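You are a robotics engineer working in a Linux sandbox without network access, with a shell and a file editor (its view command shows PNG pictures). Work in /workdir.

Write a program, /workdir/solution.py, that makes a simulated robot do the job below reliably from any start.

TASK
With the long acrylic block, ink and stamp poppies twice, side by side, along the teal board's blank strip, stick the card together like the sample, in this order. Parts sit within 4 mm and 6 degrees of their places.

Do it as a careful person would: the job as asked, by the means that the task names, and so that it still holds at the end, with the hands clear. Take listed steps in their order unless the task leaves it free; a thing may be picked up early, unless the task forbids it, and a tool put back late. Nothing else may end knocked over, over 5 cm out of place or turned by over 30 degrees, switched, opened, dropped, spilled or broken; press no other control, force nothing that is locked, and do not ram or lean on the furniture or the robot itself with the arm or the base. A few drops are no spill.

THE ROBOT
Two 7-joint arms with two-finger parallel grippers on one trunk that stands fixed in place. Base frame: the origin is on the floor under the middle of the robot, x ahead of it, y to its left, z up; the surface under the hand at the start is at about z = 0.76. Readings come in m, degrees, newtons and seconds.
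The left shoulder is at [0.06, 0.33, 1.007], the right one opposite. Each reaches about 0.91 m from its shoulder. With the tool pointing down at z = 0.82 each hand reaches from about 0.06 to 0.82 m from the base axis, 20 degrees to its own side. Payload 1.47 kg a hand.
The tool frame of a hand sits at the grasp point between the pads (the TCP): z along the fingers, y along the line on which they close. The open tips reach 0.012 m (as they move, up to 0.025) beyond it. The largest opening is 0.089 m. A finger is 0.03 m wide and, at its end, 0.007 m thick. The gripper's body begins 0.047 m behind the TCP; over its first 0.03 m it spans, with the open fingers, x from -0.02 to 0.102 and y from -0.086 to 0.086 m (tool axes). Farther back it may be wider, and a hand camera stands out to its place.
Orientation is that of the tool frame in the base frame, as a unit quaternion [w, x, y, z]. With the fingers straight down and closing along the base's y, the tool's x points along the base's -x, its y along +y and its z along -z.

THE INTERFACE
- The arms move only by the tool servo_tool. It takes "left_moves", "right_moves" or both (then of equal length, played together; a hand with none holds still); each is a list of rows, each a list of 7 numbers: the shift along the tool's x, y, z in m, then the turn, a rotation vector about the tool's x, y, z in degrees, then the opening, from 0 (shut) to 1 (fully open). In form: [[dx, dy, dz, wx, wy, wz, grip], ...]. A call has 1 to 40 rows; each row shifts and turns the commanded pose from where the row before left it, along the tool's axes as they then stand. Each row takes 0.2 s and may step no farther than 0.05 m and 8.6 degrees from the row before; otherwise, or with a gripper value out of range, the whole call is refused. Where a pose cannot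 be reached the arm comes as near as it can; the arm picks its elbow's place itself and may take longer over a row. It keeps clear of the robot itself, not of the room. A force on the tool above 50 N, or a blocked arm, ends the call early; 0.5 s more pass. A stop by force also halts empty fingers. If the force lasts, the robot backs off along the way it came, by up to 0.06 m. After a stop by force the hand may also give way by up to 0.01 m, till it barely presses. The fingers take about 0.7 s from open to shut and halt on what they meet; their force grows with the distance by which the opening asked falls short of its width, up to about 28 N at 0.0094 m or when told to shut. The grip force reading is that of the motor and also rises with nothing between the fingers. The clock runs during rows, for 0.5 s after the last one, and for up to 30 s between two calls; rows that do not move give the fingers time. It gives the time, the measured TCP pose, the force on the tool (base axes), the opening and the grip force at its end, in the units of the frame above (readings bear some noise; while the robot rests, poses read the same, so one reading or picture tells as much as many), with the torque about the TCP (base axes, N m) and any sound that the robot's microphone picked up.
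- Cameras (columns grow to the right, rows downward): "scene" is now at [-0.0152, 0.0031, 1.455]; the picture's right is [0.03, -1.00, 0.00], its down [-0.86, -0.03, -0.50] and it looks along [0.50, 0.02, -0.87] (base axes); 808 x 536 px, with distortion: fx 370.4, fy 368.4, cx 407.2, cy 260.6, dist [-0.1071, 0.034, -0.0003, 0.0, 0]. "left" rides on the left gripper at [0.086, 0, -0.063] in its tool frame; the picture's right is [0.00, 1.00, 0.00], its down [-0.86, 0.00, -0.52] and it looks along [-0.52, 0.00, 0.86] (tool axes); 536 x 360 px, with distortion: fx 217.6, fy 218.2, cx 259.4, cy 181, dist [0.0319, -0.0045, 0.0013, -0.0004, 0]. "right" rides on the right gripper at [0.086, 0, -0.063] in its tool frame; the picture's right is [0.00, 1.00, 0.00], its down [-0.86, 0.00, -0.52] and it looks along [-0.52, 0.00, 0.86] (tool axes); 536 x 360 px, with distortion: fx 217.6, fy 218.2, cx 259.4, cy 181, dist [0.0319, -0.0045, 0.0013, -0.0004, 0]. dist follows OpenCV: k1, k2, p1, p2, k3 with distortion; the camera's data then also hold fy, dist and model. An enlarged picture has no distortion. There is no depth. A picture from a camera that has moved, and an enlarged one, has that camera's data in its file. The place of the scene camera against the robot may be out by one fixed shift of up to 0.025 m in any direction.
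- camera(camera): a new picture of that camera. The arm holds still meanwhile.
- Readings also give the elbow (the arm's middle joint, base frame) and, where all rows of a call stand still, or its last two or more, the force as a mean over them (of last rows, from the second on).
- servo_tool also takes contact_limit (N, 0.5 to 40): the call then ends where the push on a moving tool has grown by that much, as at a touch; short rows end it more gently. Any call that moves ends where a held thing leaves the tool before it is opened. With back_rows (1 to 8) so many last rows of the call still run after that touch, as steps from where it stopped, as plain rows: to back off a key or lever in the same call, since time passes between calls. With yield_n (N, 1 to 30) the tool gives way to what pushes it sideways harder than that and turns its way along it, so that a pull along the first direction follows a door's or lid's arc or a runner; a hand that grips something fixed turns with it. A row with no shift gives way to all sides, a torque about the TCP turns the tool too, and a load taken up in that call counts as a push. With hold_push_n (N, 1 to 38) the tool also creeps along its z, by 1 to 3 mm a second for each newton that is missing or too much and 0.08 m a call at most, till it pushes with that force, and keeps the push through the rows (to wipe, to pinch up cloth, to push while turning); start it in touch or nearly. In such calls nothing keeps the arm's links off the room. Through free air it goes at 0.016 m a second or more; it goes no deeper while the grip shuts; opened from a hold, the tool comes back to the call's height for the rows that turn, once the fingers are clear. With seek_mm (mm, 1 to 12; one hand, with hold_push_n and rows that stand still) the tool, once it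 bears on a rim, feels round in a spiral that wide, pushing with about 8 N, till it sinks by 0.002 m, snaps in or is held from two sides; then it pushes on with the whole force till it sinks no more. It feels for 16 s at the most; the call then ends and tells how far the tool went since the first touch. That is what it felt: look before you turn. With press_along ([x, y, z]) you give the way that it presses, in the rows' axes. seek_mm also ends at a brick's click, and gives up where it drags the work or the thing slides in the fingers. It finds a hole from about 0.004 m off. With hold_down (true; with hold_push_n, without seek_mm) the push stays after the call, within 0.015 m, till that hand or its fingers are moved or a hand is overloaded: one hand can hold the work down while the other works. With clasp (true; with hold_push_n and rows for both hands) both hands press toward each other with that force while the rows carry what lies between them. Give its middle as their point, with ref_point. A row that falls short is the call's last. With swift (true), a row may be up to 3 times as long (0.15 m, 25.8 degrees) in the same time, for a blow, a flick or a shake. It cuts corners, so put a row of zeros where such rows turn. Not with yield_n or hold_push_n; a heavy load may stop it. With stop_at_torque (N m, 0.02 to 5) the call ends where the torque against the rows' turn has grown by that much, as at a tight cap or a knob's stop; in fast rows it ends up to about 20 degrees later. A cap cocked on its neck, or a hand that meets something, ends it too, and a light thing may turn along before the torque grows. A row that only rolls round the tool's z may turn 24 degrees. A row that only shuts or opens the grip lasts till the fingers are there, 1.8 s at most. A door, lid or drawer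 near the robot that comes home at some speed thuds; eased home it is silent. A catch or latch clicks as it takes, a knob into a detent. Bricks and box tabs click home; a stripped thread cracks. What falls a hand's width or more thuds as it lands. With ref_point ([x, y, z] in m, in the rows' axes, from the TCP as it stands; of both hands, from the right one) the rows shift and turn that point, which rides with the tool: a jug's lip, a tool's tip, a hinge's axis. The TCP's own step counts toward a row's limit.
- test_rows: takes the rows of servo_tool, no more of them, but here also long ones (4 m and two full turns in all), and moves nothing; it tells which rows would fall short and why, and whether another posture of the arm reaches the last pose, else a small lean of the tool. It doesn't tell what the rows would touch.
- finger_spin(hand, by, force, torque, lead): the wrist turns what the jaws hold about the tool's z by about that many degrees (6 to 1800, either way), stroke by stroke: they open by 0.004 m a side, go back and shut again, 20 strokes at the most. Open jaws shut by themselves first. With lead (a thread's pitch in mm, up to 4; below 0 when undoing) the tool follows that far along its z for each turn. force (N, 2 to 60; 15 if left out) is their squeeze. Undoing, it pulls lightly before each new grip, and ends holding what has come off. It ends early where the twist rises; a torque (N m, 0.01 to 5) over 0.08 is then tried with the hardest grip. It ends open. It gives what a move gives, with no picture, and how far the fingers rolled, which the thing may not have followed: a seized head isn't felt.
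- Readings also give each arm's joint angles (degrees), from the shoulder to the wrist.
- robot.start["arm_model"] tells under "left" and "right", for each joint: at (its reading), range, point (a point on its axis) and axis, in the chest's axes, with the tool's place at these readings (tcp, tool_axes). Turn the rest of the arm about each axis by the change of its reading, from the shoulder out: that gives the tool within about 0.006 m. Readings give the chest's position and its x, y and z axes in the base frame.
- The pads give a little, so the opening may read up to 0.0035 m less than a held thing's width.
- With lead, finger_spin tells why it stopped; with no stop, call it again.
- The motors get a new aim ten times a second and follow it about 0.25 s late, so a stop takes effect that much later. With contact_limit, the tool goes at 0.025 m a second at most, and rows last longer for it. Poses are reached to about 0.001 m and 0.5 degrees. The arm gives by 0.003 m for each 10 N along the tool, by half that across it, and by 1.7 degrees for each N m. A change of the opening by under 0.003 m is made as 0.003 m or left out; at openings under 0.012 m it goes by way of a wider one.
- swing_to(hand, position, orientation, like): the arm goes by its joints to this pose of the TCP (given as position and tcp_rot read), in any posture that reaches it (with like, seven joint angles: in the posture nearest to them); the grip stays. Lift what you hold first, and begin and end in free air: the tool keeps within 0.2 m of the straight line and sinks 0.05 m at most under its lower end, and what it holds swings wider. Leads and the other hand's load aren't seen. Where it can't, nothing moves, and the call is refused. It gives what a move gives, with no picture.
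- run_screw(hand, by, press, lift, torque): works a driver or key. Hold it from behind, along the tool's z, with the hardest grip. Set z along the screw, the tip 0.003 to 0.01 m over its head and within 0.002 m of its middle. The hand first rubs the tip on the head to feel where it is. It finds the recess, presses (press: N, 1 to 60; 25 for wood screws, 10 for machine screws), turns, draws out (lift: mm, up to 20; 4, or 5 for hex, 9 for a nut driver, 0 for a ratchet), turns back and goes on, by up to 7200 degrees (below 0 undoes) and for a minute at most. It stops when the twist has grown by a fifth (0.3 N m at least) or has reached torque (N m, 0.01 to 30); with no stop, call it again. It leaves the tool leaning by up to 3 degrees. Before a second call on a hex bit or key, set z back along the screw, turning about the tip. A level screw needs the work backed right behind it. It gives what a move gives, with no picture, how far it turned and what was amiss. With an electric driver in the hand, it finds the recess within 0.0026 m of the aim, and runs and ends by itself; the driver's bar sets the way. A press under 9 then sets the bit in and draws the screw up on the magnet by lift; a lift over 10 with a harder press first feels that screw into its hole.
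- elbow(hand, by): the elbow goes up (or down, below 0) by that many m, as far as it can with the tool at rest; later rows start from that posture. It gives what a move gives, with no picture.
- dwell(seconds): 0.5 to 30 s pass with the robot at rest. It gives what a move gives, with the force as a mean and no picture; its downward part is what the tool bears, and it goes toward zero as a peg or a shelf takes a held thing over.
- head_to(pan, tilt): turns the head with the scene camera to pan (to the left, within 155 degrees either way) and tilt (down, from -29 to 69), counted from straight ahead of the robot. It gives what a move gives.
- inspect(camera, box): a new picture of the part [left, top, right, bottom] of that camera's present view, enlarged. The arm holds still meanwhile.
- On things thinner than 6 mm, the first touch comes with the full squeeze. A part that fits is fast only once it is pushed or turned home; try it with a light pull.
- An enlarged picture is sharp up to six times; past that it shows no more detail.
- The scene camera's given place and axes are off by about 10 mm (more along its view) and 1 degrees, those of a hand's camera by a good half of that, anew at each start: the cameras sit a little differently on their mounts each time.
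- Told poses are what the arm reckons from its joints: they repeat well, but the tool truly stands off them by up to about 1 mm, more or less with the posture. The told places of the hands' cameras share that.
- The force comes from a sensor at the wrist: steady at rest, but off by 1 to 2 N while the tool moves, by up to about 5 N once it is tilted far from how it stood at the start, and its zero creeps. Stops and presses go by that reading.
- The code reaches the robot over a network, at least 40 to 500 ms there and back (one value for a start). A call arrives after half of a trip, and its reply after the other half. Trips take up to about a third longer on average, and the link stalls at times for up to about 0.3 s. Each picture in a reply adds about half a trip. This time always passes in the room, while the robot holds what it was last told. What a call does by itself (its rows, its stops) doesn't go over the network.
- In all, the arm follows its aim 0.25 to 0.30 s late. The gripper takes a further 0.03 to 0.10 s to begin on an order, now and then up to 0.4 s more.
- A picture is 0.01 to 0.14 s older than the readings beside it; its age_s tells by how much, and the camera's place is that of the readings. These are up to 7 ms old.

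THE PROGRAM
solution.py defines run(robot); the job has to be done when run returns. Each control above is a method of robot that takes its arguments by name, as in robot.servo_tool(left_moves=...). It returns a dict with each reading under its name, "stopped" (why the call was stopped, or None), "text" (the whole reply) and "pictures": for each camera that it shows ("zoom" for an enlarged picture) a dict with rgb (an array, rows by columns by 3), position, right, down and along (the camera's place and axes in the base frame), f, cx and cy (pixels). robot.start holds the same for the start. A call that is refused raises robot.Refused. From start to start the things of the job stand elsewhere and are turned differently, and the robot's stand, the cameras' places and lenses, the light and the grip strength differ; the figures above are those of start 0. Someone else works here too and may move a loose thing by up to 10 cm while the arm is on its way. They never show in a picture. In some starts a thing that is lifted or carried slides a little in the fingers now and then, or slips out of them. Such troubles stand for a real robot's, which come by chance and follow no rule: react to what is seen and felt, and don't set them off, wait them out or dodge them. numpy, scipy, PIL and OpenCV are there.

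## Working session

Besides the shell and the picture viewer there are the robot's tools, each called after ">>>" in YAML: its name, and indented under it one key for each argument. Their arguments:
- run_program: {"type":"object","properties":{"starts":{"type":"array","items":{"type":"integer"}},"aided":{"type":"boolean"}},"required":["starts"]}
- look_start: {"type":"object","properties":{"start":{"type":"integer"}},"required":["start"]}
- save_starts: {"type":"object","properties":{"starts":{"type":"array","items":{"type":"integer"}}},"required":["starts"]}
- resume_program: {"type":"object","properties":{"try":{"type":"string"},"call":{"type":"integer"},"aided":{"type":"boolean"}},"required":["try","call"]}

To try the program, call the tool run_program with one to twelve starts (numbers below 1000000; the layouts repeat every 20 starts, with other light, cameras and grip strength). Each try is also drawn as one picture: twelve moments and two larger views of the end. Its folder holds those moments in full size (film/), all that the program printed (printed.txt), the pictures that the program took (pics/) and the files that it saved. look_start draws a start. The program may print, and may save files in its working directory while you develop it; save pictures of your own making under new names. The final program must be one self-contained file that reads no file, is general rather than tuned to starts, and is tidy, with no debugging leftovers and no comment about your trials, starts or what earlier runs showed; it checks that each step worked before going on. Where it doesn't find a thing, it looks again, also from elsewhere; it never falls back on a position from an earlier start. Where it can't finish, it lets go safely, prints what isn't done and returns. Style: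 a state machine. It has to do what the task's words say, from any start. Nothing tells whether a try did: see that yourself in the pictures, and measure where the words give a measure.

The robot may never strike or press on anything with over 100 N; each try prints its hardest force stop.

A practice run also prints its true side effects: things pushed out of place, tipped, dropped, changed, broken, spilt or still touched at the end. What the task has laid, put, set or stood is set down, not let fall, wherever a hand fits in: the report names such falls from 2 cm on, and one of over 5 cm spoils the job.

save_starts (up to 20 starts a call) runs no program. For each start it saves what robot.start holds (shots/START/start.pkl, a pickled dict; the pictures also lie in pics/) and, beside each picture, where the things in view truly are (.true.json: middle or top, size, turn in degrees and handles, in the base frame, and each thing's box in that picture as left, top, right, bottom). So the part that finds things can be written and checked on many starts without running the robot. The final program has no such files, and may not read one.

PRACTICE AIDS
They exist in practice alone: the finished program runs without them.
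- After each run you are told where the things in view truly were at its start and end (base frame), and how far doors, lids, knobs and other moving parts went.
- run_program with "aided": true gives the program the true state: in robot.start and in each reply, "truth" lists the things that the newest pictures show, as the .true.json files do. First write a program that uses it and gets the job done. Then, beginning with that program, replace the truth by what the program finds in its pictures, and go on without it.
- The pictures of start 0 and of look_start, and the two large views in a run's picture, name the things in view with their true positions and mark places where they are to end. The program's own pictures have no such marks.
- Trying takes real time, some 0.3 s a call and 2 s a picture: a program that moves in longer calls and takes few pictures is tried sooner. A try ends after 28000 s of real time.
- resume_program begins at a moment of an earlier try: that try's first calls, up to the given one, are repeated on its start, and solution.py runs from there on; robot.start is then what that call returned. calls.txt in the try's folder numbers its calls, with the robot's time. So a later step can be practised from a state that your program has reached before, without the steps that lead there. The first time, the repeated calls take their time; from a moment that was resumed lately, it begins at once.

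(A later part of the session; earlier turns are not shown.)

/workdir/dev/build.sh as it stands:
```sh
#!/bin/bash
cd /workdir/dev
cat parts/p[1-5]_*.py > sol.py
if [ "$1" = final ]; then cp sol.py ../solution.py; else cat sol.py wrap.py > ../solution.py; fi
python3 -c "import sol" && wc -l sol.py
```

```bash
cd /workdir; dev/build.sh final; cmp solution.py dev/sol.py && echo same; cat dev/wrap.py; cat dev/droptest.py; cat dev/sum.sh
```

```text
1369 sol.py
same


# ======== development wrapper
import time as _time, pickle as _pickle
_log = open('log.txt', 'w')
def _L(*a):
    print(*a, file=_log); _log.flush()
Pose.__repr__ = lambda s: f'({s.xy[0]*1000:.1f},{s.xy[1]*1000:.1f},{s.yaw:.1f})'
class _Spy:
    def __init__(s, robot):
        s._r = robot; s.start = robot.start; s.Refused = robot.Refused; s.n = 0; s.pics = 0; s.T = {}; s.clock = 0; s.note(robot.start)
    def note(s, r):
        seen = {}
        for t in r.get('truth', []) or []:
            if t['name'] == 'cream card base': s.card = t
            seen.setdefault(t['name'], []).append((*[round(v * 1000) for v in t['centre']], round(t.get('yaw') or 0), round(t.get('tilt') or 0)))
        for k, vs in seen.items():
            old = s.T.setdefault(k, [])
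            for v in vs:
                if not any(np.abs(np.subtract(v, o)).max() < (1 if 'acrylic' not in k and 'pad' not in k else 3) for o in old[-6:]):
                    if any(w in k for w in ('acrylic','blank strip','border','banner','poppy c','paper poppy','easel','teal','cream')) or k=='black ink pad': _L(f'      true {k}: {v}')
                    old.append(v)
    def __getattr__(s, name):
        def call(**kw):
            r = getattr(s._r, name)(**kw); s.n += 1
            s.clock = r.get('clock', s.clock)
            if name in ('camera', 'inspect'): s.pics += 1; _L(f'   pic {s.pics} call {s.n}')
            if r.get('stopped') and 'changed by' not in r['stopped']: _L('   STOP', s.n, r['stopped'])
            for l in r['text'].split('\n'):
                if 'sound' in l or 'heard' in l or 'microphone' in l: _L('   SOUND', l[:150])
            s.note(r); return r
        return call
def _trace(cls, name, before=None, after=None):
    f = getattr(cls, name)
    def g(self, *a, **k):
        if before: before(self, *a, **k)
        try: r = f(self, *a, **k)
        except Setback as e:
            if before: _L('   SETBACK', name, e)
            raise
        if after: after(self, r, *a, **k)
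        return r
    setattr(cls, name, g)
for _s in State:
    if _s is not State.DONE:
        _trace(Job, _s.name.lower(), lambda j, _n=_s.name: _L(f'{_n} {j.to_do[0].name if j.to_do else ""} call {j.robot.n} t {j.robot.clock} cpu {_time.process_time():.0f}'))
_r1 = lambda v: np.round(v, 1).tolist()
_trace(Thing, 'find_in', None, lambda t, r, view, near, base, reach, turn: _L(f'   see {t.name} {r[0]} q {r[1]:.2f} near {near} base {base*1000:.1f}' + (f' card {t.hand.card.inverse()*r[0]}' if r[0] else '')))
_trace(Hand, 'settle', None, lambda h, r, pose, z: _L(f'   settle off {_r1((h.position-lift(pose.xy,z))*1000)} yaw {h.pose.yaw-pose.yaw:.1f} n {h.robot.n} j7 {h.read("joint angles")[6]}'))
_trace(Hand, 'touch', None, lambda h, r, low: _L(f'   touch {r} at {_r1(h.position*1000)} tip {(h.position[2]-tip_reach(h.read("finger_gap")))*1000:.1f} low {low*1000:.1f} F {_r1(h.read("force")-h.tare)}'))
_trace(Hand, 'set_opening', None, lambda h, r, o: _L(f'   open {o*1000:.1f} gap {h.read("finger_gap")*1000:.1f} gf {h.read("grasp_force")} at {_r1(h.position*1000)} F {h.read("force").tolist()}'))
_trace(Job, 'calibrate_hand', None, lambda j, r, h: _L(f'   cal {h.side} {h.card} level {h.level*1000:.1f} fix {_r1(h.fix*1000)}'))
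_held = lambda j, r, t=None: (t := t or j.block) and _L(f'   held {t.held} hang {t.hang*1000:.1f} gap {t.hand.read("finger_gap")*1000:.1f} gf {t.hand.read("grasp_force")}')
_trace(Job, 'measure_grip', None, _held); _trace(Job, 'watch_block', None, _held)
_trace(Job, 'aim_for', None, lambda j, r, t: _L(f'   aim {t.hand.card.inverse()*r}'))
_press = Hand.press
def _p(h, force, seconds, rest=0.0):
    send, p0, out = h.send, h.position, []
    def s2(rows, **k):
        r = send(rows, **k); out.append(f'{_r1((h.position-p0)*1000)}{_r1(h.read("force")-h.tare)}'); return r
    h.send = s2
    try: _press(h, force, seconds, rest)
    finally: del h.send; _L('   press', len(out), ' '.join(out[-2:]).replace(', ', ','))
Hand.press = _p
_match = match
def match(view, pattern, near, z, reach, turn):
    r = _match(view, pattern, near, z, reach, turn)
    if pattern.colour in (pale, teal) or pattern.least == 0.4: _L(f'   match {pattern.colour.__name__} {r[0]} rel {near.inverse()*r[0]} q {r[1]:.2f}')
    if turn == 0 and reach < MM: _L(f'   lift {z*1000:.1f} q {r[1]:.2f}')
    return r
_trace(Job, 'stays_behind', None, lambda j, r, p, m: r or _L('   CLING'))
_trace(Hand, 'dab', None, lambda h, r, f: _L(f'   dab {r} tip {(h.position[2]-tip_reach(0))*1000:.1f} {h.reading["text"][:200]!r}'))
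def _final(job, robot):
    if 'truth' not in robot.start: return
    r = job.robot.camera(camera='scene'); c = job.robot.card; card = Pose(c['centre'][:2], c['yaw'] + 90); out = []
    goals = {'blank strip': [(13.5, 0)], 'red dotted border': [(47.5, 0), (-20.5, 0)], 'green banner': [(-40, 32)], 'red paper poppy': [(-40, -21)],
             'orange paper poppy': [(-40, -52)], 'black poppy centre': [(-40, -21), (-40, -52)]}
    for t in r['truth']:
        if t['name'] in goals:
            p = card.local(t['centre'][:2]) * 1000; g = min(goals[t['name']], key=lambda g: np.linalg.norm(p - g))
            out.append(f"{t['name'].split()[0][:3]}{t['name'].split()[-1][:3]} {p[0]-g[0]:.0f},{p[1]-g[1]:.0f},{t['yaw']-c['yaw']:.0f},z{t['centre'][2]*1000-772:.0f}")
    _L('FINAL card', c['centre'], c['yaw'], '|', ' | '.join(out))
def run(robot):
    job = Job(_Spy(robot))
    try: job.run()
    finally:
        try: _final(job, robot)
        except Exception as e: _L('no final', repr(e))
        _L('END', job.robot.n, job.robot.pics, job.robot.clock)
        _pickle.dump({h.side: (h.fix, h.level, h.card and (h.card.xy, h.card.yaw)) for h in (job.left, job.right)}, open('cal.pkl', 'wb'))
_fit = fit_card
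def fit_card(view, near):
    r = _fit(view, near); _L(f'   cardfit {r} rel {r and near.inverse()*r}'); return r
_find = Job.find
def _f(j):
    r = _find(j); t = j.thing
    if t.place is not None and t.base < STAND_Z - MM:
        o = [j.seen_by(t.hand, p).at(p.outline) for p in j.parts if p.stuck and p is not t and p is not t.beneath and not p.beneath]
        _L(f'   LAID {t.name} pressed {t.stuck} err {(t.hand.card*t.place).inverse()*t.pose} gap {clearance(t.pose.at(t.outline), o)*1000:.1f}')
    return r
Job.find = _f
_shift = Hand.shift
def _sh(h, by, **k):
    r = _shift(h, by, **k)
    if k.get('contact_limit') == 3.0: _L(f'   sweep {_r1(np.asarray(by)*1000)} stop {r} at {_r1(h.card.local(h.position[:2])*1000)} z {h.position[2]*1000-25.3:.1f} F {_r1(h.push)}')
    return r
Hand.shift = _sh
def _bonds(j):
    h = j.left; out = []
    names = {'strip': 'blank strip', 'lower border': 'red dotted border', 'banner': 'green banner', 'red poppy': 'red paper poppy', 'orange poppy': 'orange paper poppy'}
    def rel(p):
        T = j.robot._r.camera(camera='left')['truth']; c = [t for t in T if t['name'] == 'cream card base'][0]; card = Pose(c['centre'][:2], c['yaw'] + 90)
        qs = [card.local(t['centre'][:2]) for t in T if t['name'] == names.get(p.name, 'black poppy centre')]
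        return min(qs, key=lambda q: np.linalg.norm(q - p.place.xy)) * 1000 if qs else np.full(2, np.nan)
    h.fly(h.card * spot(-30, 0, 90), 0.83, 0)
    for p in (j.parts[6], j.parts[7], j.parts[5], j.parts[3], j.parts[4], j.parts[1], j.parts[0]):
        if not p.stuck: continue
        j.to_do = [p]; p.hand = h if p.hand is h else p.hand
        pose = j.seen_by(h, p); R = rot2(h.card.yaw)
        if p.slack >= 40: start, d = pose.xy + R @ (-3 * MM * (p.slack > 40), 87 * MM), -R[:, 1]
        else: start, d = pose.xy + R @ (-(p.width / 2 + 8.5 * MM), 0), R[:, 0]
        h.rise_to(0.815); h.move((Pose(start, h.yaw), 0.815)); a = rel(p)
        h.settle(Pose(start, h.yaw), p.base + p.thickness + 4 * MM + tip_reach(0)); hit = h.touch(p.base + 1.2 * MM + tip_reach(0)); F = []
        h.shift(lift(1.5 * MM * d, 0))
        for k in range(18 * (not hit)):
            h.shift(lift(0.35 * MM * d, 0)); F.append(round(float(-h.push[:2] @ d), 1))
            if F[-1] > 0.8: break
        h.shift(lift(-3 * MM * d, 0)); h.rise_to(0.815); b = rel(p)
        out.append(f"{p.name[:3]}{'C' if p.beneath else ''} {'HIT' if hit else 'ok' if F[-1] > 0.8 else 'FREE'} {len(F)} {max(F, default=0)} d{np.linalg.norm(b - a):.0f}")
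    j.to_do = []; _L('BONDS', ' | '.join(out)); h.park()
BOND_TEST = False
_final0 = _final
def _final(job, robot):
    _final0(job, robot)
    if BOND_TEST and 'truth' in robot.start: _bonds(job)

# ======== drop test
_cal = Job.calibrate
def _c(j):
    r = _cal(j); j.to_do.pop(0); j.prints = 2; j.strip.pattern.colour = lambda rgb: white(rgb)
    j.rng = np.random.default_rng(SEED + int(j.right.card.xy[0] * 1e6)); j.dropped = set(); return r
Job.calibrate = _c
_carry = Job.carry
def _k(j, thing, pose):
    if thing.name in j.dropped or thing is j.block or not DROP(thing): return _carry(j, thing, pose)
    j.dropped.add(thing.name); hand, z = thing.hand, j.carry_height(thing); hand.rise_to(z)
    way = [hand.pose]; move = hand.move
    hand.move = lambda *w, **k: way.extend(p for p, _ in w); _carry(j, thing, pose); del hand.move
    s = np.r_[0, np.cumsum([a.distance(b) for a, b in zip(way, way[1:])])]; u = j.rng.uniform(0.0, 1.0) * s[-1]
    at = Pose([np.interp(u, s, [p.xy[k] for p in way]) for k in (0, 1)], np.interp(u, s, [p.yaw for p in way]))
    hand.move(*[(p, z) for p, t in zip(way, s) if t < u], (at, z)); o = hand.opening
    hand.set_opening(thing.width + 6 * MM); hand.shift((0, 0, 0.012)); hand.set_opening(o)
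    _L(f'DROP {thing.name} at {hand.card.inverse() * at * thing.held}')
    raise Setback('dropped')
Job.carry = _k
_fin = Job.finish
def _finish(j):
    if j.to_do:
        t = j.thing; _L(f'RESULT {t.name} FAILED picks {t.picks} nudges {t.nudges} at {t.hand.card.inverse() * t.pose} base {t.base*1000:.1f}'); t.held = None
        j.to_do = [p for p in j.to_do[1:] if p.beneath is not t]; j.setbacks = 0; t.hand.rise_to(0.86)
        if j.to_do: j.run_on = True; return State.FIND
    return _fin(j)
Job.finish = _finish
_next = Job.next
def _n(j):
    t = j.thing; _L(f'RESULT {t.name} ok picks {t.picks} nudges {t.nudges} err {(t.hand.card * t.place).inverse() * t.pose}'); return _next(j)
Job.next = _n
#!/bin/bash
for d in /workdir/runs/$1_start*; do echo "== $(basename $d)"; grep -E "^FINAL|^BONDS|^END|SETBACK|CLING|cal |no final|SOUND" $d/log.txt | cut -c1-230; grep "match inked" $d/log.txt | tail -2 | sed 's/.*rel/   print/' | tr '\n' ' '; echo; done
```

>>> run_program:
  starts: [50,51,52,53,54,55,56,57,58,59]
  aided: false

```text
start 50: the program ran to its end; ended at 739 s after 624 calls; force stops 0; side effects: none; picture: runs/074_start50/film.png
truly, at the start (base frame, m): long acrylic block middle [0.539, -0.444, 0.772], turned 21.0 degrees; blank strip middle [0.337, -0.212, 0.78], turned -90.0 degrees; red dotted border middle [0.415, -0.212, 0.78], turned -90.0 degrees; red dotted border middle [0.457, -0.212, 0.78], turned -90.0 degrees; green banner middle [0.453, 0.12, 0.78], turned -90.0 degrees; red paper poppy middle [0.393, 0.158, 0.78], turned -90.0 degrees; orange paper poppy middle [0.393, 0.086, 0.78], turned -90.0 degrees; black poppy centre middle [0.329, 0.158, 0.781], turned -90.0 degrees; black poppy centre middle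 [0.329, 0.086, 0.781], turned -90.0 degrees; sample card easel middle [0.454, -0.04, 0.831], turned -90.0 degrees; black ink pad middle [0.403, -0.387, 0.769], turned -2.0 degrees; poppy field cling stamp middle [0.54, -0.444, 0.762], turned -159.0 degrees; teal layout board middle [0.385, -0.04, 0.769], turned -90.0 degrees; cream card base middle [0.345, -0.04, 0.772], turned -90.0 degrees; grid paper middle [0.686, -0.002, 0.763], its own corners [[0.547, 0.214, 0.763], [0.546, -0.218, 0.763], [0.825, -0.219, 0.763], [0.826, 0.213, 0.763]], 100% lying open; folded white card base middle [0.704, 0.022, 0.764], its own corners [[0.653, 0.092, 0.765], [0.653, -0.048, 0.765], [0.653, -0.048, 0.764], [0.653, 0.092, 0.764]], 52% lying open
truly, at the end (base frame, m): long acrylic block middle [0.54, -0.444, 0.772], turned 21.0 degrees; blank strip middle [0.357, -0.04, 0.774], turned -90.0 degrees; red dotted border middle [0.321, -0.04, 0.774], turned -90.0 degrees; red dotted border middle [0.391, -0.04, 0.774], turned -90.0 degrees; green banner middle [0.303, -0.009, 0.774], turned -90.0 degrees; red paper poppy middle [0.302, -0.061, 0.774], turned -91.0 degrees; orange paper poppy middle [0.302, -0.092, 0.774], turned -89.0 degrees; black poppy centre middle [0.303, -0.061, 0.777], turned -91.0 degrees; black poppy centre middle [0.302, -0.092, 0.777], turned -91.0 degrees; stamp cleaner spray trigger middle [0.548, -0.72, 0.94], turned to -0.0 degrees (shut 0.0, open 20.0); black ink pad middle [0.407, -0.387, 0.769], turned -2.0 degrees; poppy field cling stamp middle [0.54, -0.445, 0.762], turned -159.0 degrees; stamp cleaner spray middle [0.575, -0.735, 0.872], turned -30.0 degrees; stamp scrub pad middle [0.595, -0.6, 0.767], turned -93.0 degrees; plate of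 the stamping platform middle [0.626, 0.52, 0.775], turned to -0.2 degrees (shut 0.0, open 108.0); butterfly cling stamp middle [0.63, 0.52, 0.77], turned 90.0 degrees
truly, parts that move: stamp cleaner spray trigger turns from 0 (shut) to 20 (open) degrees: -0 at the start, -0 to -0 on the way, -0 at the end; plate of the stamping platform turns from 0 (shut) to 108 (open) degrees: -0.2 at the start, -0.2 to -0.2 on the way, -0.2 at the end; poppy stamp case lid turns from 0 (shut) to 184 (open) degrees: -0 at the start, -0 to -0 on the way, -0 at the end
The card is stamped and stuck together.

start 51: the program ran to its end; ended at 632 s after 548 calls; force stops 0; side effects: none; picture: runs/074_start51/film.png
truly, at the start (base frame, m): long acrylic block middle [0.545, -0.175, 0.772], turned 84.0 degrees; blank strip middle [0.287, -0.012, 0.78], turned -90.0 degrees; red dotted border middle [0.365, -0.012, 0.78], turned -90.0 degrees; red dotted border middle [0.407, -0.012, 0.78], turned -90.0 degrees; green banner middle [0.403, 0.32, 0.78], turned -90.0 degrees; red paper poppy middle [0.343, 0.358, 0.78], turned -90.0 degrees; orange paper poppy middle [0.343, 0.286, 0.78], turned -90.0 degrees; black poppy centre middle [0.279, 0.358, 0.781], turned -90.0 degrees; black poppy centre middle [0.279, 0.286, 0.781], turned -90.0 degrees; sample card easel middle [0.404, 0.16, 0.831], turned -90.0 degrees; poppy stamp case lid middle [0.694, 0.405, 0.777], turned to -0.0 degrees (shut 0.0, open 184.0); poppy stamp case middle [0.693, 0.408, 0.77], turned -79.0 degrees; plate of the stamping platform middle [0.576, 0.72, 0.775], turned to -0.2 degrees (shut 0.0, open 108.0); teal layout board middle [0.335, 0.16, 0.769], turned -90.0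 degrees; black ink pad middle [0.343, -0.232, 0.769], turned -1.0 degrees; butterfly cling stamp middle [0.58, 0.72, 0.77], turned 90.0 degrees
truly, at the end (base frame, m): long acrylic block middle [0.545, -0.175, 0.772], turned 84.0 degrees; blank strip middle [0.305, 0.16, 0.774], turned -90.0 degrees; red dotted border middle [0.269, 0.159, 0.774], turned -90.0 degrees; red dotted border middle [0.34, 0.159, 0.774], turned -90.0 degrees; green banner middle [0.25, 0.192, 0.774], turned -90.0 degrees; red paper poppy middle [0.251, 0.14, 0.774], turned -89.0 degrees; orange paper poppy middle [0.25, 0.108, 0.774], turned -91.0 degrees; black poppy centre middle [0.251, 0.139, 0.777], turned -89.0 degrees; black poppy centre middle [0.249, 0.107, 0.777], turned -84.0 degrees; stamp cleaner spray trigger middle [0.498, -0.52, 0.94], turned to -0.0 degrees (shut 0.0, open 20.0); stamp cleaner spray middle [0.525, -0.535, 0.872], turned -30.0 degrees; stamp scrub pad middle [0.545, -0.4, 0.767], turned -93.0 degrees; black ink pad middle [0.345, -0.229, 0.769], turned -1.0 degrees; sample card easel middle [0.399, 0.16, 0.831], turned -90.0 degrees; plate of the stamping platform middle [0.576, 0.72, 0.775], turned to -0.2 degrees (shut 0.0, open 108.0); butterfly cling stamp middle [0.58, 0.72, 0.77], turned 90.0 degrees
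truly, parts that move: poppy stamp case lid turns from 0 (shut) to 184 (open) degrees: -0 at the start, -0 to -0 on the way, -0 at the end; plate of the stamping platform turns from 0 (shut) to 108 (open) degrees: -0.2 at the start, -0.2 to -0.2 on the way, -0.2 at the end; stamp cleaner spray trigger turns from 0 (shut) to 20 (open) degrees: -0 at the start, -0 to -0 on the way, -0 at the end
The card is stamped and stuck together.

start 52: the program ran to its end; ended at 899 s after 577 calls; force stops 0; side effects: none; picture: runs/074_start52/film.png
truly, at the start (base frame, m): long acrylic block middle [0.533, -0.257, 0.772], turned 44.0 degrees; blank strip middle [0.287, -0.112, 0.78], turned -90.0 degrees; red dotted border middle [0.365, -0.112, 0.78], turned -90.0 degrees; red dotted border middle [0.407, -0.112, 0.78], turned -90.0 degrees; green banner middle [0.403, 0.22, 0.78], turned -90.0 degrees; red paper poppy middle [0.343, 0.258, 0.78], turned -90.0 degrees; orange paper poppy middle [0.343, 0.186, 0.78], turned -90.0 degrees; black poppy centre middle [0.279, 0.258, 0.781], turned -90.0 degrees; black poppy centre middle [0.279, 0.186, 0.781], turned -90.0 degrees; black ink pad middle [0.332, -0.272, 0.769], turned -8.0 degrees; poppy field cling stamp middle [0.533, -0.257, 0.762], turned -136.0 degrees; sample card easel middle [0.404, 0.06, 0.831], turned -90.0 degrees; teal layout board middle [0.335, 0.06, 0.769], turned -90.0 degrees; cream card base middle [0.295, 0.06, 0.772], turned -90.0 degrees; black ink pad lid middle [0.706, -0.301, 0.766], turned -90.0 degrees; grid paper middle [0.634, 0.104, 0.763], its own corners [[0.495, 0.321, 0.763], [0.494, -0.111, 0.763], [0.773, -0.112, 0.763], [0.774, 0.32, 0.763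]], 100% lying open
truly, at the end (base frame, m): long acrylic block middle [0.533, -0.257, 0.772], turned 43.0 degrees; blank strip middle [0.308, 0.06, 0.774], turned -91.0 degrees; red dotted border middle [0.273, 0.06, 0.774], turned -92.0 degrees; red dotted border middle [0.344, 0.06, 0.774], turned -92.0 degrees; green banner middle [0.254, 0.092, 0.774], turned -90.0 degrees; red paper poppy middle [0.254, 0.039, 0.774], turned -90.0 degrees; orange paper poppy middle [0.253, 0.008, 0.774], turned -91.0 degrees; black poppy centre middle [0.254, 0.038, 0.777], turned -90.0 degrees; black poppy centre middle [0.253, 0.008, 0.777], turned -90.0 degrees; stamp cleaner spray trigger middle [0.498, -0.62, 0.94], turned to -0.0 degrees (shut 0.0, open 20.0); stamp cleaner spray middle [0.525, -0.635, 0.872], turned -30.0 degrees; stamp scrub pad middle [0.545, -0.5, 0.767], turned -93.0 degrees; black ink pad middle [0.33, -0.27, 0.769], turned -7.0 degrees; plate of the stamping platform middle [0.576, 0.62, 0.775], turned to -0.2 degrees (shut 0.0, open 108.0); butterfly cling stamp middle [0.58, 0.62, 0.77], turned 90.0 degrees; stamping platform middle [0.588, 0.62, 0.77], turned -90.0 degrees
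truly, parts that move: plate of the stamping platform turns from 0 (shut) to 108 (open) degrees: -0.2 at the start, -0.2 to -0.2 on the way, -0.2 at the end; stamp cleaner spray trigger turns from 0 (shut) to 20 (open) degrees: -0 at the start, -0 to -0 on the way, -0 at the end; poppy stamp case lid turns from 0 (shut) to 184 (open) degrees: -0 at the start, -0 to -0 on the way, -0 at the end
The card is stamped and stuck together.

start 53: the program ran to its end; ended at 848 s after 586 calls; force stops 0; side effects: none; picture: runs/074_start53/film.png
truly, at the start (base frame, m): long acrylic block middle [0.617, -0.414, 0.772], turned 9.0 degrees; blank strip middle [0.337, -0.212, 0.78], turned -90.0 degrees; red dotted border middle [0.415, -0.212, 0.78], turned -90.0 degrees; red dotted border middle [0.457, -0.212, 0.78], turned -90.0 degrees; green banner middle [0.453, 0.12, 0.78], turned -90.0 degrees; red paper poppy middle [0.393, 0.158, 0.78], turned -90.0 degrees; orange paper poppy middle [0.393, 0.086, 0.78], turned -90.0 degrees; black poppy centre middle [0.329, 0.158, 0.781], turned -90.0 degrees; black poppy centre middle [0.329, 0.086, 0.781], turned -90.0 degrees; sample card easel middle [0.454, -0.04, 0.831], turned -90.0 degrees; grid paper middle [0.686, -0.002, 0.763], its own corners [[0.547, 0.214, 0.763], [0.546, -0.218, 0.763], [0.825, -0.219, 0.763], [0.826, 0.213, 0.763]], 100% lying open; folded white card base middle [0.704, 0.022, 0.764], its own corners [[0.653, 0.092, 0.765], [0.653, -0.048, 0.765], [0.653, -0.048, 0.764], [0.653, 0.092, 0.764]], 52% lying open; white card strip middle [0.702, -0.005, 0.765], its own corners [[0.675, 0.066, 0.766], [0.672, -0.074, 0.765], [0.729, -0.075, 0.765], [0.732, 0.064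, 0.766]], 100% lying open; teal layout board middle [0.385, -0.04, 0.769], turned -90.0 degrees; dragonfly cling stamp middle [0.696, 0.148, 0.767], turned -79.0 degrees; cream card base middle [0.345, -0.04, 0.772], turned -90.0 degrees
truly, at the end (base frame, m): long acrylic block middle [0.619, -0.416, 0.772], turned 9.0 degrees; blank strip middle [0.359, -0.039, 0.774], turned -91.0 degrees; red dotted border middle [0.324, -0.04, 0.774], turned -92.0 degrees; red dotted border middle [0.395, -0.04, 0.774], turned -91.0 degrees; green banner middle [0.306, -0.008, 0.774], turned -90.0 degrees; red paper poppy middle [0.305, -0.061, 0.774], turned -90.0 degrees; orange paper poppy middle [0.303, -0.093, 0.774], turned -91.0 degrees; black poppy centre middle [0.305, -0.061, 0.777], turned -89.0 degrees; black poppy centre middle [0.303, -0.092, 0.777], turned -90.0 degrees; black ink pad middle [0.406, -0.428, 0.769], turned 2.0 degrees; stamp cleaner spray trigger middle [0.548, -0.72, 0.94], turned to -0.0 degrees (shut 0.0, open 20.0); stamp cleaner spray middle [0.575, -0.735, 0.872], turned -30.0 degrees; stamp scrub pad middle [0.595, -0.6, 0.767], turned -93.0 degrees; plate of the stamping platform middle [0.626, 0.52, 0.775], turned to -0.2 degrees (shut 0.0, open 108.0); butterfly cling stamp middle [0.63, 0.52, 0.77], turned 90.0 degrees; poppy field cling stamp middle [0.619, -0.415, 0.762], turned -171.0 degrees
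truly, parts that move: plate of the stamping platform turns from 0 (shut) to 108 (open) degrees: -0.2 at the start, -0.2 to -0.2 on the way, -0.2 at the end; stamp cleaner spray trigger turns from 0 (shut) to 20 (open) degrees: -0 at the start, -0 to -0 on the way, -0 at the end; poppy stamp case lid turns from 0 (shut) to 184 (open) degrees: -0 at the start, -0 to -0 on the way, -0 at the end
The card is stamped and stuck together.

start 54: the program ran to its end; ended at 658 s after 562 calls; force stops 0; side effects: none; picture: runs/074_start54/film.png
truly, at the start (base frame, m): long acrylic block middle [0.617, -0.267, 0.772], turned 63.0 degrees; blank strip middle [0.337, -0.062, 0.78], turned -90.0 degrees; red dotted border middle [0.415, -0.062, 0.78], turned -90.0 degrees; red dotted border middle [0.457, -0.062, 0.78], turned -90.0 degrees; green banner middle [0.453, 0.27, 0.78], turned -90.0 degrees; red paper poppy middle [0.393, 0.308, 0.78], turned -90.0 degrees; orange paper poppy middle [0.393, 0.236, 0.78], turned -90.0 degrees; black poppy centre middle [0.329, 0.308, 0.781], turned -90.0 degrees; black poppy centre middle [0.329, 0.236, 0.781], turned -90.0 degrees; sample card easel middle [0.454, 0.11, 0.831], turned -90.0 degrees; black ink pad middle [0.384, -0.232, 0.769], turned -1.0 degrees; teal layout board middle [0.385, 0.11, 0.769], turned -90.0 degrees; cream card base middle [0.345, 0.11, 0.772], turned -90.0 degrees; poppy field cling stamp middle [0.617, -0.267, 0.762], turned -117.0 degrees; grid paper middle [0.686, 0.148, 0.763], its own corners [[0.547, 0.364, 0.763], [0.546, -0.068, 0.763], [0.825, -0.069, 0.763], [0.826, 0.363, 0.763]], 100% lying open; black ink pad lid middle [0.759, -0.22, 0.766], turned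 -83.0 degrees
truly, at the end (base frame, m): long acrylic block middle [0.617, -0.267, 0.772], turned 64.0 degrees; blank strip middle [0.355, 0.11, 0.774], turned -89.0 degrees; red dotted border middle [0.319, 0.108, 0.774], turned -90.0 degrees; red dotted border middle [0.39, 0.11, 0.774], turned -89.0 degrees; green banner middle [0.3, 0.141, 0.774], turned -90.0 degrees; red paper poppy middle [0.3, 0.088, 0.774], turned -90.0 degrees; orange paper poppy middle [0.3, 0.058, 0.774], turned -90.0 degrees; black poppy centre middle [0.3, 0.088, 0.777], turned -90.0 degrees; black poppy centre middle [0.3, 0.056, 0.777], turned -90.0 degrees; stamp cleaner spray trigger middle [0.548, -0.57, 0.94], turned to -0.0 degrees (shut 0.0, open 20.0); stamp cleaner spray middle [0.575, -0.585, 0.872], turned -30.0 degrees; stamp scrub pad middle [0.595, -0.45, 0.767], turned -93.0 degrees; black ink pad middle [0.385, -0.231, 0.769], turned -1.0 degrees; plate of the stamping platform middle [0.626, 0.67, 0.775], turned to -0.2 degrees (shut 0.0, open 108.0)
truly, parts that move: stamp cleaner spray trigger turns from 0 (shut) to 20 (open) degrees: -0 at the start, -0 to -0 on the way, -0 at the end; plate of the stamping platform turns from 0 (shut) to 108 (open) degrees: -0.2 at the start, -0.2 to -0.2 on the way, -0.2 at the end; poppy stamp case lid turns from 0 (shut) to 184 (open) degrees: -0 at the start, -0 to -0 on the way, -0 at the end
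The card is stamped and stuck together.

start 55: the program ran to its end; ended at 638 s after 572 calls; force stops 0; side effects: none; picture: runs/074_start55/film.png
truly, at the start (base frame, m): long acrylic block middle [0.537, -0.312, 0.772], turned -156.0 degrees; blank strip middle [0.287, -0.112, 0.78], turned -90.0 degrees; red dotted border middle [0.365, -0.112, 0.78], turned -90.0 degrees; red dotted border middle [0.407, -0.112, 0.78], turned -90.0 degrees; green banner middle [0.403, 0.22, 0.78], turned -90.0 degrees; red paper poppy middle [0.343, 0.258, 0.78], turned -90.0 degrees; orange paper poppy middle [0.343, 0.186, 0.78], turned -90.0 degrees; black poppy centre middle [0.279, 0.258, 0.781], turned -90.0 degrees; black poppy centre middle [0.279, 0.186, 0.781], turned -90.0 degrees; sample card easel middle [0.404, 0.06, 0.831], turned -90.0 degrees; black ink pad middle [0.361, -0.273, 0.769], turned -9.0 degrees; poppy field cling stamp middle [0.537, -0.311, 0.762], turned 24.0 degrees; teal layout board middle [0.335, 0.06, 0.769], turned -90.0 degrees; cream card base middle [0.295, 0.06, 0.772], turned -90.0 degrees; grid paper middle [0.636, 0.098, 0.763], its own corners [[0.497, 0.314, 0.763], [0.496, -0.118, 0.763], [0.775, -0.119, 0.763], [0.776, 0.313, 0.763]], 100% lying open; white card strip middle [0.652, 0.095, 0.765], its own corners [[0.625, 0.166, 0.766], [0.622, 0.026, 0.765], [0.679, 0.025, 0.765], [0.682, 0.164, 0.766]], 100% lying open
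truly, at the end (base frame, m): long acrylic block middle [0.537, -0.312, 0.772], turned -156.0 degrees; blank strip middle [0.31, 0.06, 0.774], turned -90.0 degrees; red dotted border middle [0.275, 0.061, 0.774], turned -90.0 degrees; red dotted border middle [0.345, 0.061, 0.774], turned -90.0 degrees; green banner middle [0.255, 0.093, 0.774], turned -90.0 degrees; red paper poppy middle [0.256, 0.039, 0.774], turned -92.0 degrees; orange paper poppy middle [0.255, 0.007, 0.774], turned -93.0 degrees; black poppy centre middle [0.256, 0.039, 0.777], turned -90.0 degrees; black poppy centre middle [0.256, 0.008, 0.777], turned -91.0 degrees; stamp cleaner spray trigger middle [0.498, -0.62, 0.94], turned to -0.0 degrees (shut 0.0, open 20.0); stamp cleaner spray middle [0.525, -0.635, 0.872], turned -30.0 degrees; stamp scrub pad middle [0.545, -0.5, 0.767], turned -93.0 degrees; black ink pad middle [0.362, -0.271, 0.769], turned -9.0 degrees; plate of the stamping platform middle [0.576, 0.62, 0.775], turned to -0.2 degrees (shut 0.0, open 108.0); butterfly cling stamp middle [0.58, 0.62, 0.77], turned 90.0 degrees; poppy field cling stamp middle [0.537, -0.312, 0.762], turned 24.0 degrees
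truly, parts that move: plate of the stamping platform turns from 0 (shut) to 108 (open) degrees: -0.2 at the start, -0.2 to -0.2 on the way, -0.2 at the end; stamp cleaner spray trigger turns from 0 (shut) to 20 (open) degrees: -0 at the start, -0 to -0 on the way, -0 at the end; poppy stamp case lid turns from 0 (shut) to 184 (open) degrees: -0 at the start, -0 to -0 on the way, -0 at the end
The card is stamped and stuck together.

start 56: the program ran to its end; ended at 902 s after 582 calls; force stops 0; side effects: none; picture: runs/074_start56/film.png
truly, at the start (base frame, m): long acrylic block middle [0.607, -0.317, 0.772], turned -178.0 degrees; blank strip middle [0.387, -0.112, 0.78], turned -90.0 degrees; red dotted border middle [0.465, -0.112, 0.78], turned -90.0 degrees; red dotted border middle [0.507, -0.112, 0.78], turned -90.0 degrees; green banner middle [0.503, 0.22, 0.78], turned -90.0 degrees; red paper poppy middle [0.443, 0.258, 0.78], turned -90.0 degrees; orange paper poppy middle [0.443, 0.186, 0.78], turned -90.0 degrees; black poppy centre middle [0.379, 0.258, 0.781], turned -90.0 degrees; black poppy centre middle [0.379, 0.186, 0.781], turned -90.0 degrees; sample card easel middle [0.504, 0.06, 0.831], turned -90.0 degrees; cream card base middle [0.395, 0.06, 0.772], turned -90.0 degrees; teal layout board middle [0.435, 0.06, 0.769], turned -90.0 degrees; black ink pad middle [0.457, -0.34, 0.769], turned 1.0 degrees; poppy field cling stamp middle [0.607, -0.317, 0.762], turned 2.0 degrees; dragonfly cling stamp middle [0.746, 0.248, 0.767], turned -79.0 degrees; grid paper middle [0.736, 0.098, 0.763], its own corners [[0.597, 0.314, 0.763], [0.596, -0.118, 0.763], [0.875, -0.119, 0.763], [0.876, 0.313, 0.763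]], 100% lying open
truly, at the end (base frame, m): long acrylic block middle [0.608, -0.318, 0.772], turned -179.0 degrees; blank strip middle [0.409, 0.06, 0.774], turned -90.0 degrees; red dotted border middle [0.374, 0.059, 0.774], turned -89.0 degrees; red dotted border middle [0.445, 0.061, 0.774], turned -89.0 degrees; green banner middle [0.356, 0.093, 0.774], turned -90.0 degrees; red paper poppy middle [0.355, 0.038, 0.774], turned -90.0 degrees; orange paper poppy middle [0.355, 0.007, 0.774], turned -92.0 degrees; black poppy centre middle [0.356, 0.038, 0.777], turned -91.0 degrees; black poppy centre middle [0.356, 0.007, 0.777], turned -91.0 degrees; stamp cleaner spray trigger middle [0.598, -0.62, 0.94], turned to -0.0 degrees (shut 0.0, open 20.0); black ink pad middle [0.454, -0.339, 0.769], turned 1.0 degrees; stamp cleaner spray middle [0.625, -0.635, 0.872], turned -30.0 degrees; stamp scrub pad middle [0.645, -0.5, 0.767], turned -93.0 degrees; poppy field cling stamp middle [0.608, -0.317, 0.762], turned 1.0 degrees
truly, parts that move: stamp cleaner spray trigger turns from 0 (shut) to 20 (open) degrees: -0 at the start, -0 to -0 on the way, -0 at the end; poppy stamp case lid turns from 0 (shut) to 184 (open) degrees: -0 at the start, -0 to -0 on the way, -0 at the end
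The card is stamped and stuck together.

start 57: the program ran to its end; ended at 647 s after 571 calls; force stops 0; side effects: none; picture: runs/074_start57/film.png
truly, at the start (base frame, m): long acrylic block middle [0.658, -0.31, 0.772], turned 156.0 degrees; blank strip middle [0.387, -0.162, 0.78], turned -90.0 degrees; red dotted border middle [0.465, -0.162, 0.78], turned -90.0 degrees; red dotted border middle [0.507, -0.162, 0.78], turned -90.0 degrees; green banner middle [0.503, 0.17, 0.78], turned -90.0 degrees; red paper poppy middle [0.443, 0.208, 0.78], turned -90.0 degrees; orange paper poppy middle [0.443, 0.136, 0.78], turned -90.0 degrees; black poppy centre middle [0.379, 0.208, 0.781], turned -90.0 degrees; black poppy centre middle [0.379, 0.136, 0.781], turned -90.0 degrees; black ink pad middle [0.474, -0.349, 0.769], turned -5.0 degrees; sample card easel middle [0.504, 0.01, 0.831], turned -90.0 degrees; cream card base middle [0.395, 0.01, 0.772], turned -90.0 degrees; teal layout board middle [0.435, 0.01, 0.769], turned -90.0 degrees; poppy field cling stamp middle [0.658, -0.31, 0.762], turned -24.0 degrees; stamp scrub pad middle [0.645, -0.55, 0.767], turned -93.0 degrees; grid paper middle [0.736, 0.048, 0.763], its own corners [[0.597, 0.264, 0.763], [0.596, -0.168, 0.763], [0.875, -0.169, 0.763], [0.876, 0.263, 0.763]], 100% lying open
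truly, at the end (base frame, m): long acrylic block middle [0.658, -0.311, 0.772], turned 156.0 degrees; blank strip middle [0.404, 0.01, 0.774], turned -90.0 degrees; red dotted border middle [0.368, 0.009, 0.774], turned -90.0 degrees; red dotted border middle [0.439, 0.01, 0.774], turned -90.0 degrees; green banner middle [0.35, 0.042, 0.774], turned -90.0 degrees; red paper poppy middle [0.349, -0.011, 0.774], turned -90.0 degrees; orange paper poppy middle [0.349, -0.044, 0.774], turned -92.0 degrees; black poppy centre middle [0.35, -0.011, 0.777], turned -90.0 degrees; black poppy centre middle [0.349, -0.043, 0.777], turned -89.0 degrees; stamp cleaner spray trigger middle [0.598, -0.67, 0.94], turned to -0.0 degrees (shut 0.0, open 20.0); black ink pad middle [0.474, -0.348, 0.769], turned -5.0 degrees; stamp cleaner spray middle [0.625, -0.685, 0.872], turned -30.0 degrees; stamp scrub pad middle [0.645, -0.55, 0.767], turned -93.0 degrees
truly, parts that move: stamp cleaner spray trigger turns from 0 (shut) to 20 (open) degrees: -0 at the start, -0 to -0 on the way, -0 at the end; poppy stamp case lid turns from 0 (shut) to 184 (open) degrees: -0 at the start, -0 to -0 on the way, -0 at the end
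The card is stamped and stuck together.

start 58: the program ran to its end; ended at 835 s after 559 calls; force stops 0; side effects: none; picture: runs/074_start58/film.png
truly, at the start (base frame, m): long acrylic block middle [0.704, -0.342, 0.772], turned 159.0 degrees; blank strip middle [0.437, -0.162, 0.78], turned -90.0 degrees; red dotted border middle [0.515, -0.162, 0.78], turned -90.0 degrees; red dotted border middle [0.557, -0.162, 0.78], turned -90.0 degrees; green banner middle [0.553, 0.17, 0.78], turned -90.0 degrees; red paper poppy middle [0.493, 0.208, 0.78], turned -90.0 degrees; orange paper poppy middle [0.493, 0.136, 0.78], turned -90.0 degrees; black poppy centre middle [0.429, 0.208, 0.781], turned -90.0 degrees; black poppy centre middle [0.429, 0.136, 0.781], turned -90.0 degrees; black ink pad middle [0.493, -0.322, 0.769], turned -5.0 degrees; sample card easel middle [0.554, 0.01, 0.831], turned -90.0 degrees; cream card base middle [0.445, 0.01, 0.772], turned -90.0 degrees; teal layout board middle [0.485, 0.01, 0.769], turned -90.0 degrees; poppy field cling stamp middle [0.704, -0.342, 0.762], turned -21.0 degrees
truly, at the end (base frame, m): long acrylic block middle [0.704, -0.343, 0.772], turned 159.0 degrees; blank strip middle [0.457, 0.009, 0.774], turned -89.0 degrees; red dotted border middle [0.422, 0.01, 0.774], turned -89.0 degrees; red dotted border middle [0.492, 0.01, 0.774], turned -88.0 degrees; green banner middle [0.404, 0.042, 0.774], turned -89.0 degrees; red paper poppy middle [0.402, -0.011, 0.774], turned -89.0 degrees; orange paper poppy middle [0.403, -0.042, 0.774], turned -89.0 degrees; black poppy centre middle [0.404, -0.011, 0.777], turned -90.0 degrees; black poppy centre middle [0.404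, -0.042, 0.777], turned -91.0 degrees; stamp cleaner spray trigger middle [0.648, -0.67, 0.94], turned to -0.0 degrees (shut 0.0, open 20.0); black ink pad middle [0.491, -0.321, 0.769], turned -5.0 degrees; stamp cleaner spray middle [0.675, -0.685, 0.872], turned -30.0 degrees
truly, parts that move: stamp cleaner spray trigger turns from 0 (shut) to 20 (open) degrees: -0 at the start, -0 to -0 on the way, -0 at the end; poppy stamp case lid turns from 0 (shut) to 184 (open) degrees: -0 at the start, -0 to -0 on the way, -0 at the end
The card is stamped and stuck together.

start 59: the program ran to its end; ended at 899 s after 582 calls; force stops 0; side effects: none; picture: runs/074_start59/film.png
truly, at the start (base frame, m): long acrylic block middle [0.579, -0.339, 0.772], turned -146.0 degrees; blank strip middle [0.337, -0.162, 0.78], turned -90.0 degrees; red dotted border middle [0.415, -0.162, 0.78], turned -90.0 degrees; red dotted border middle [0.457, -0.162, 0.78], turned -90.0 degrees; green banner middle [0.453, 0.17, 0.78], turned -90.0 degrees; red paper poppy middle [0.393, 0.208, 0.78], turned -90.0 degrees; orange paper poppy middle [0.393, 0.136, 0.78], turned -90.0 degrees; black poppy centre middle [0.329, 0.208, 0.781], turned -90.0 degrees; black poppy centre middle [0.329, 0.136, 0.781], turned -90.0 degrees; sample card easel middle [0.454, 0.01, 0.831], turned -90.0 degrees; teal layout board middle [0.385, 0.01, 0.769], turned -90.0 degrees; cream card base middle [0.345, 0.01, 0.772], turned -90.0 degrees; black ink pad middle [0.392, -0.327, 0.769], turned -5.0 degrees; dragonfly cling stamp middle [0.696, 0.198, 0.767], turned -79.0 degrees; grid paper middle [0.686, 0.048, 0.763], its own corners [[0.547, 0.264, 0.763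], [0.546, -0.168, 0.763], [0.825, -0.169, 0.763], [0.826, 0.263, 0.763]], 100% lying open; folded white card base middle [0.704, 0.072, 0.764], its own corners [[0.653, 0.142, 0.765], [0.653, 0.002, 0.765], [0.653, 0.002, 0.764], [0.653, 0.142, 0.764]], 52% lying open
truly, at the end (base frame, m): long acrylic block middle [0.579, -0.34, 0.772], turned -146.0 degrees; blank strip middle [0.356, 0.01, 0.774], turned -90.0 degrees; red dotted border middle [0.321, 0.01, 0.774], turned -90.0 degrees; red dotted border middle [0.392, 0.01, 0.774], turned -90.0 degrees; green banner middle [0.304, 0.043, 0.774], turned -91.0 degrees; red paper poppy middle [0.302, -0.012, 0.774], turned -92.0 degrees; orange paper poppy middle [0.301, -0.043, 0.774], turned -91.0 degrees; black poppy centre middle [0.302, -0.013, 0.777], turned -89.0 degrees; black poppy centre middle [0.302, -0.043, 0.777], turned -90.0 degrees; stamp cleaner spray trigger middle [0.548, -0.67, 0.94], turned to -0.0 degrees (shut 0.0, open 20.0); black ink pad middle [0.389, -0.327, 0.769], turned -5.0 degrees; stamp cleaner spray middle [0.575, -0.685, 0.872], turned -30.0 degrees; stamp scrub pad middle [0.595, -0.55, 0.767], turned -93.0 degrees; plate of the stamping platform middle [0.626, 0.57, 0.775], turned to -0.2 degrees (shut 0.0, open 108.0); poppy field cling stamp middle [0.578, -0.34, 0.762], turned 34.0 degrees; butterfly cling stamp middle [0.63, 0.57, 0.77], turned 90.0 degrees
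truly, parts that move: stamp cleaner spray trigger turns from 0 (shut) to 20 (open) degrees: -0 at the start, -0 to -0 on the way, -0 at the end; plate of the stamping platform turns from 0 (shut) to 108 (open) degrees: -0.2 at the start, -0.2 to -0.2 on the way, -0.2 at the end; poppy stamp case lid turns from 0 (shut) to 184 (open) degrees: -0 at the start, -0 to -0 on the way, -0 at the end
The card is stamped and stuck together.
```

```bash
cd /workdir; cat dev/ds.py; ls runs/074_start57 runs/074_start57/film; ls runs/074_start57/pics | tail -8; cat runs/074_start5*/printed.txt
```

```text
import sys,glob,os,json,cv2,numpy as np,pickle,re
sys.path.insert(0,'/workdir/dev')
from sol import *
def files(d): return sorted(glob.glob(f'{d}/pics/*.png'),key=lambda f:int(os.path.basename(f).split('_')[0]))
def load(d,c):
    f=files(d)[c+2]
    p=json.load(open(f[:-4]+'.json')); p['rgb']=cv2.imread(f)[...,::-1].copy(); p['name']=os.path.basename(f); return p
def cal(d,xy=None):
    if os.path.exists(d+'/cal.pkl'):
        c=pickle.load(open(d+'/cal.pkl','rb')); return c['left'][0],c['left'][1],Pose(*c['left'][2])
    idx=[i for i in range(1,20) if 'left' in load(d,i)['name']][1:5]
    pat=Pattern(pale, CARD_OUTLINE, 8 * MM, 0.5 * MM, least=0.45); s=[]
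    for i in idx:
        v=View(load(d,i)); s.append((v,match(v,pat,Pose(xy),CARD_Z,0.05,10)[0]))
    fix,card,_=fit_camera(s); return fix,0.0,card
RUNS={'065_start10':None,'065_start15':None,'065_start16':None,'065_start17':None,'068_start40':(0.295,0.06),'068_start41':(0.295,0.01),'068_start42':(0.295,-0.04)}
if __name__=='__main__':
    out={}
    for r,xy in RUNS.items():
        d='/workdir/runs/'+r; out[r]=cal(d,xy); print(r,len(files(d))-3,np.round(out[r][0]*1000,1),out[r][2].xy)
    pickle.dump({k:(v[0],v[1],(v[2].xy,v[2].yaw)) for k,v in out.items()},open('/tmp/cal.pkl','wb'))
runs/074_start57:
calls.txt
film
film.png
pics
printed.txt
solution.py

runs/074_start57/film:
00_0s.png
01_21s.png
02_55s.png
03_84s.png
04_122s.png
05_161s.png
06_217s.png
07_304s.png
08_420s.png
09_494s.png
10_579s.png
11_647s.png
609_left.json
609_left.png
611_left.json
611_left.png
613_left.json
613_left.png
616_left.json
616_left.png
The card is stamped and stuck together.
The card is stamped and stuck together.
The card is stamped and stuck together.
The card is stamped and stuck together.
The card is stamped and stuck together.
The card is stamped and stuck together.
The card is stamped and stuck together.
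The card is stamped and stuck together.
The card is stamped and stuck together.
The card is stamped and stuck together.
```

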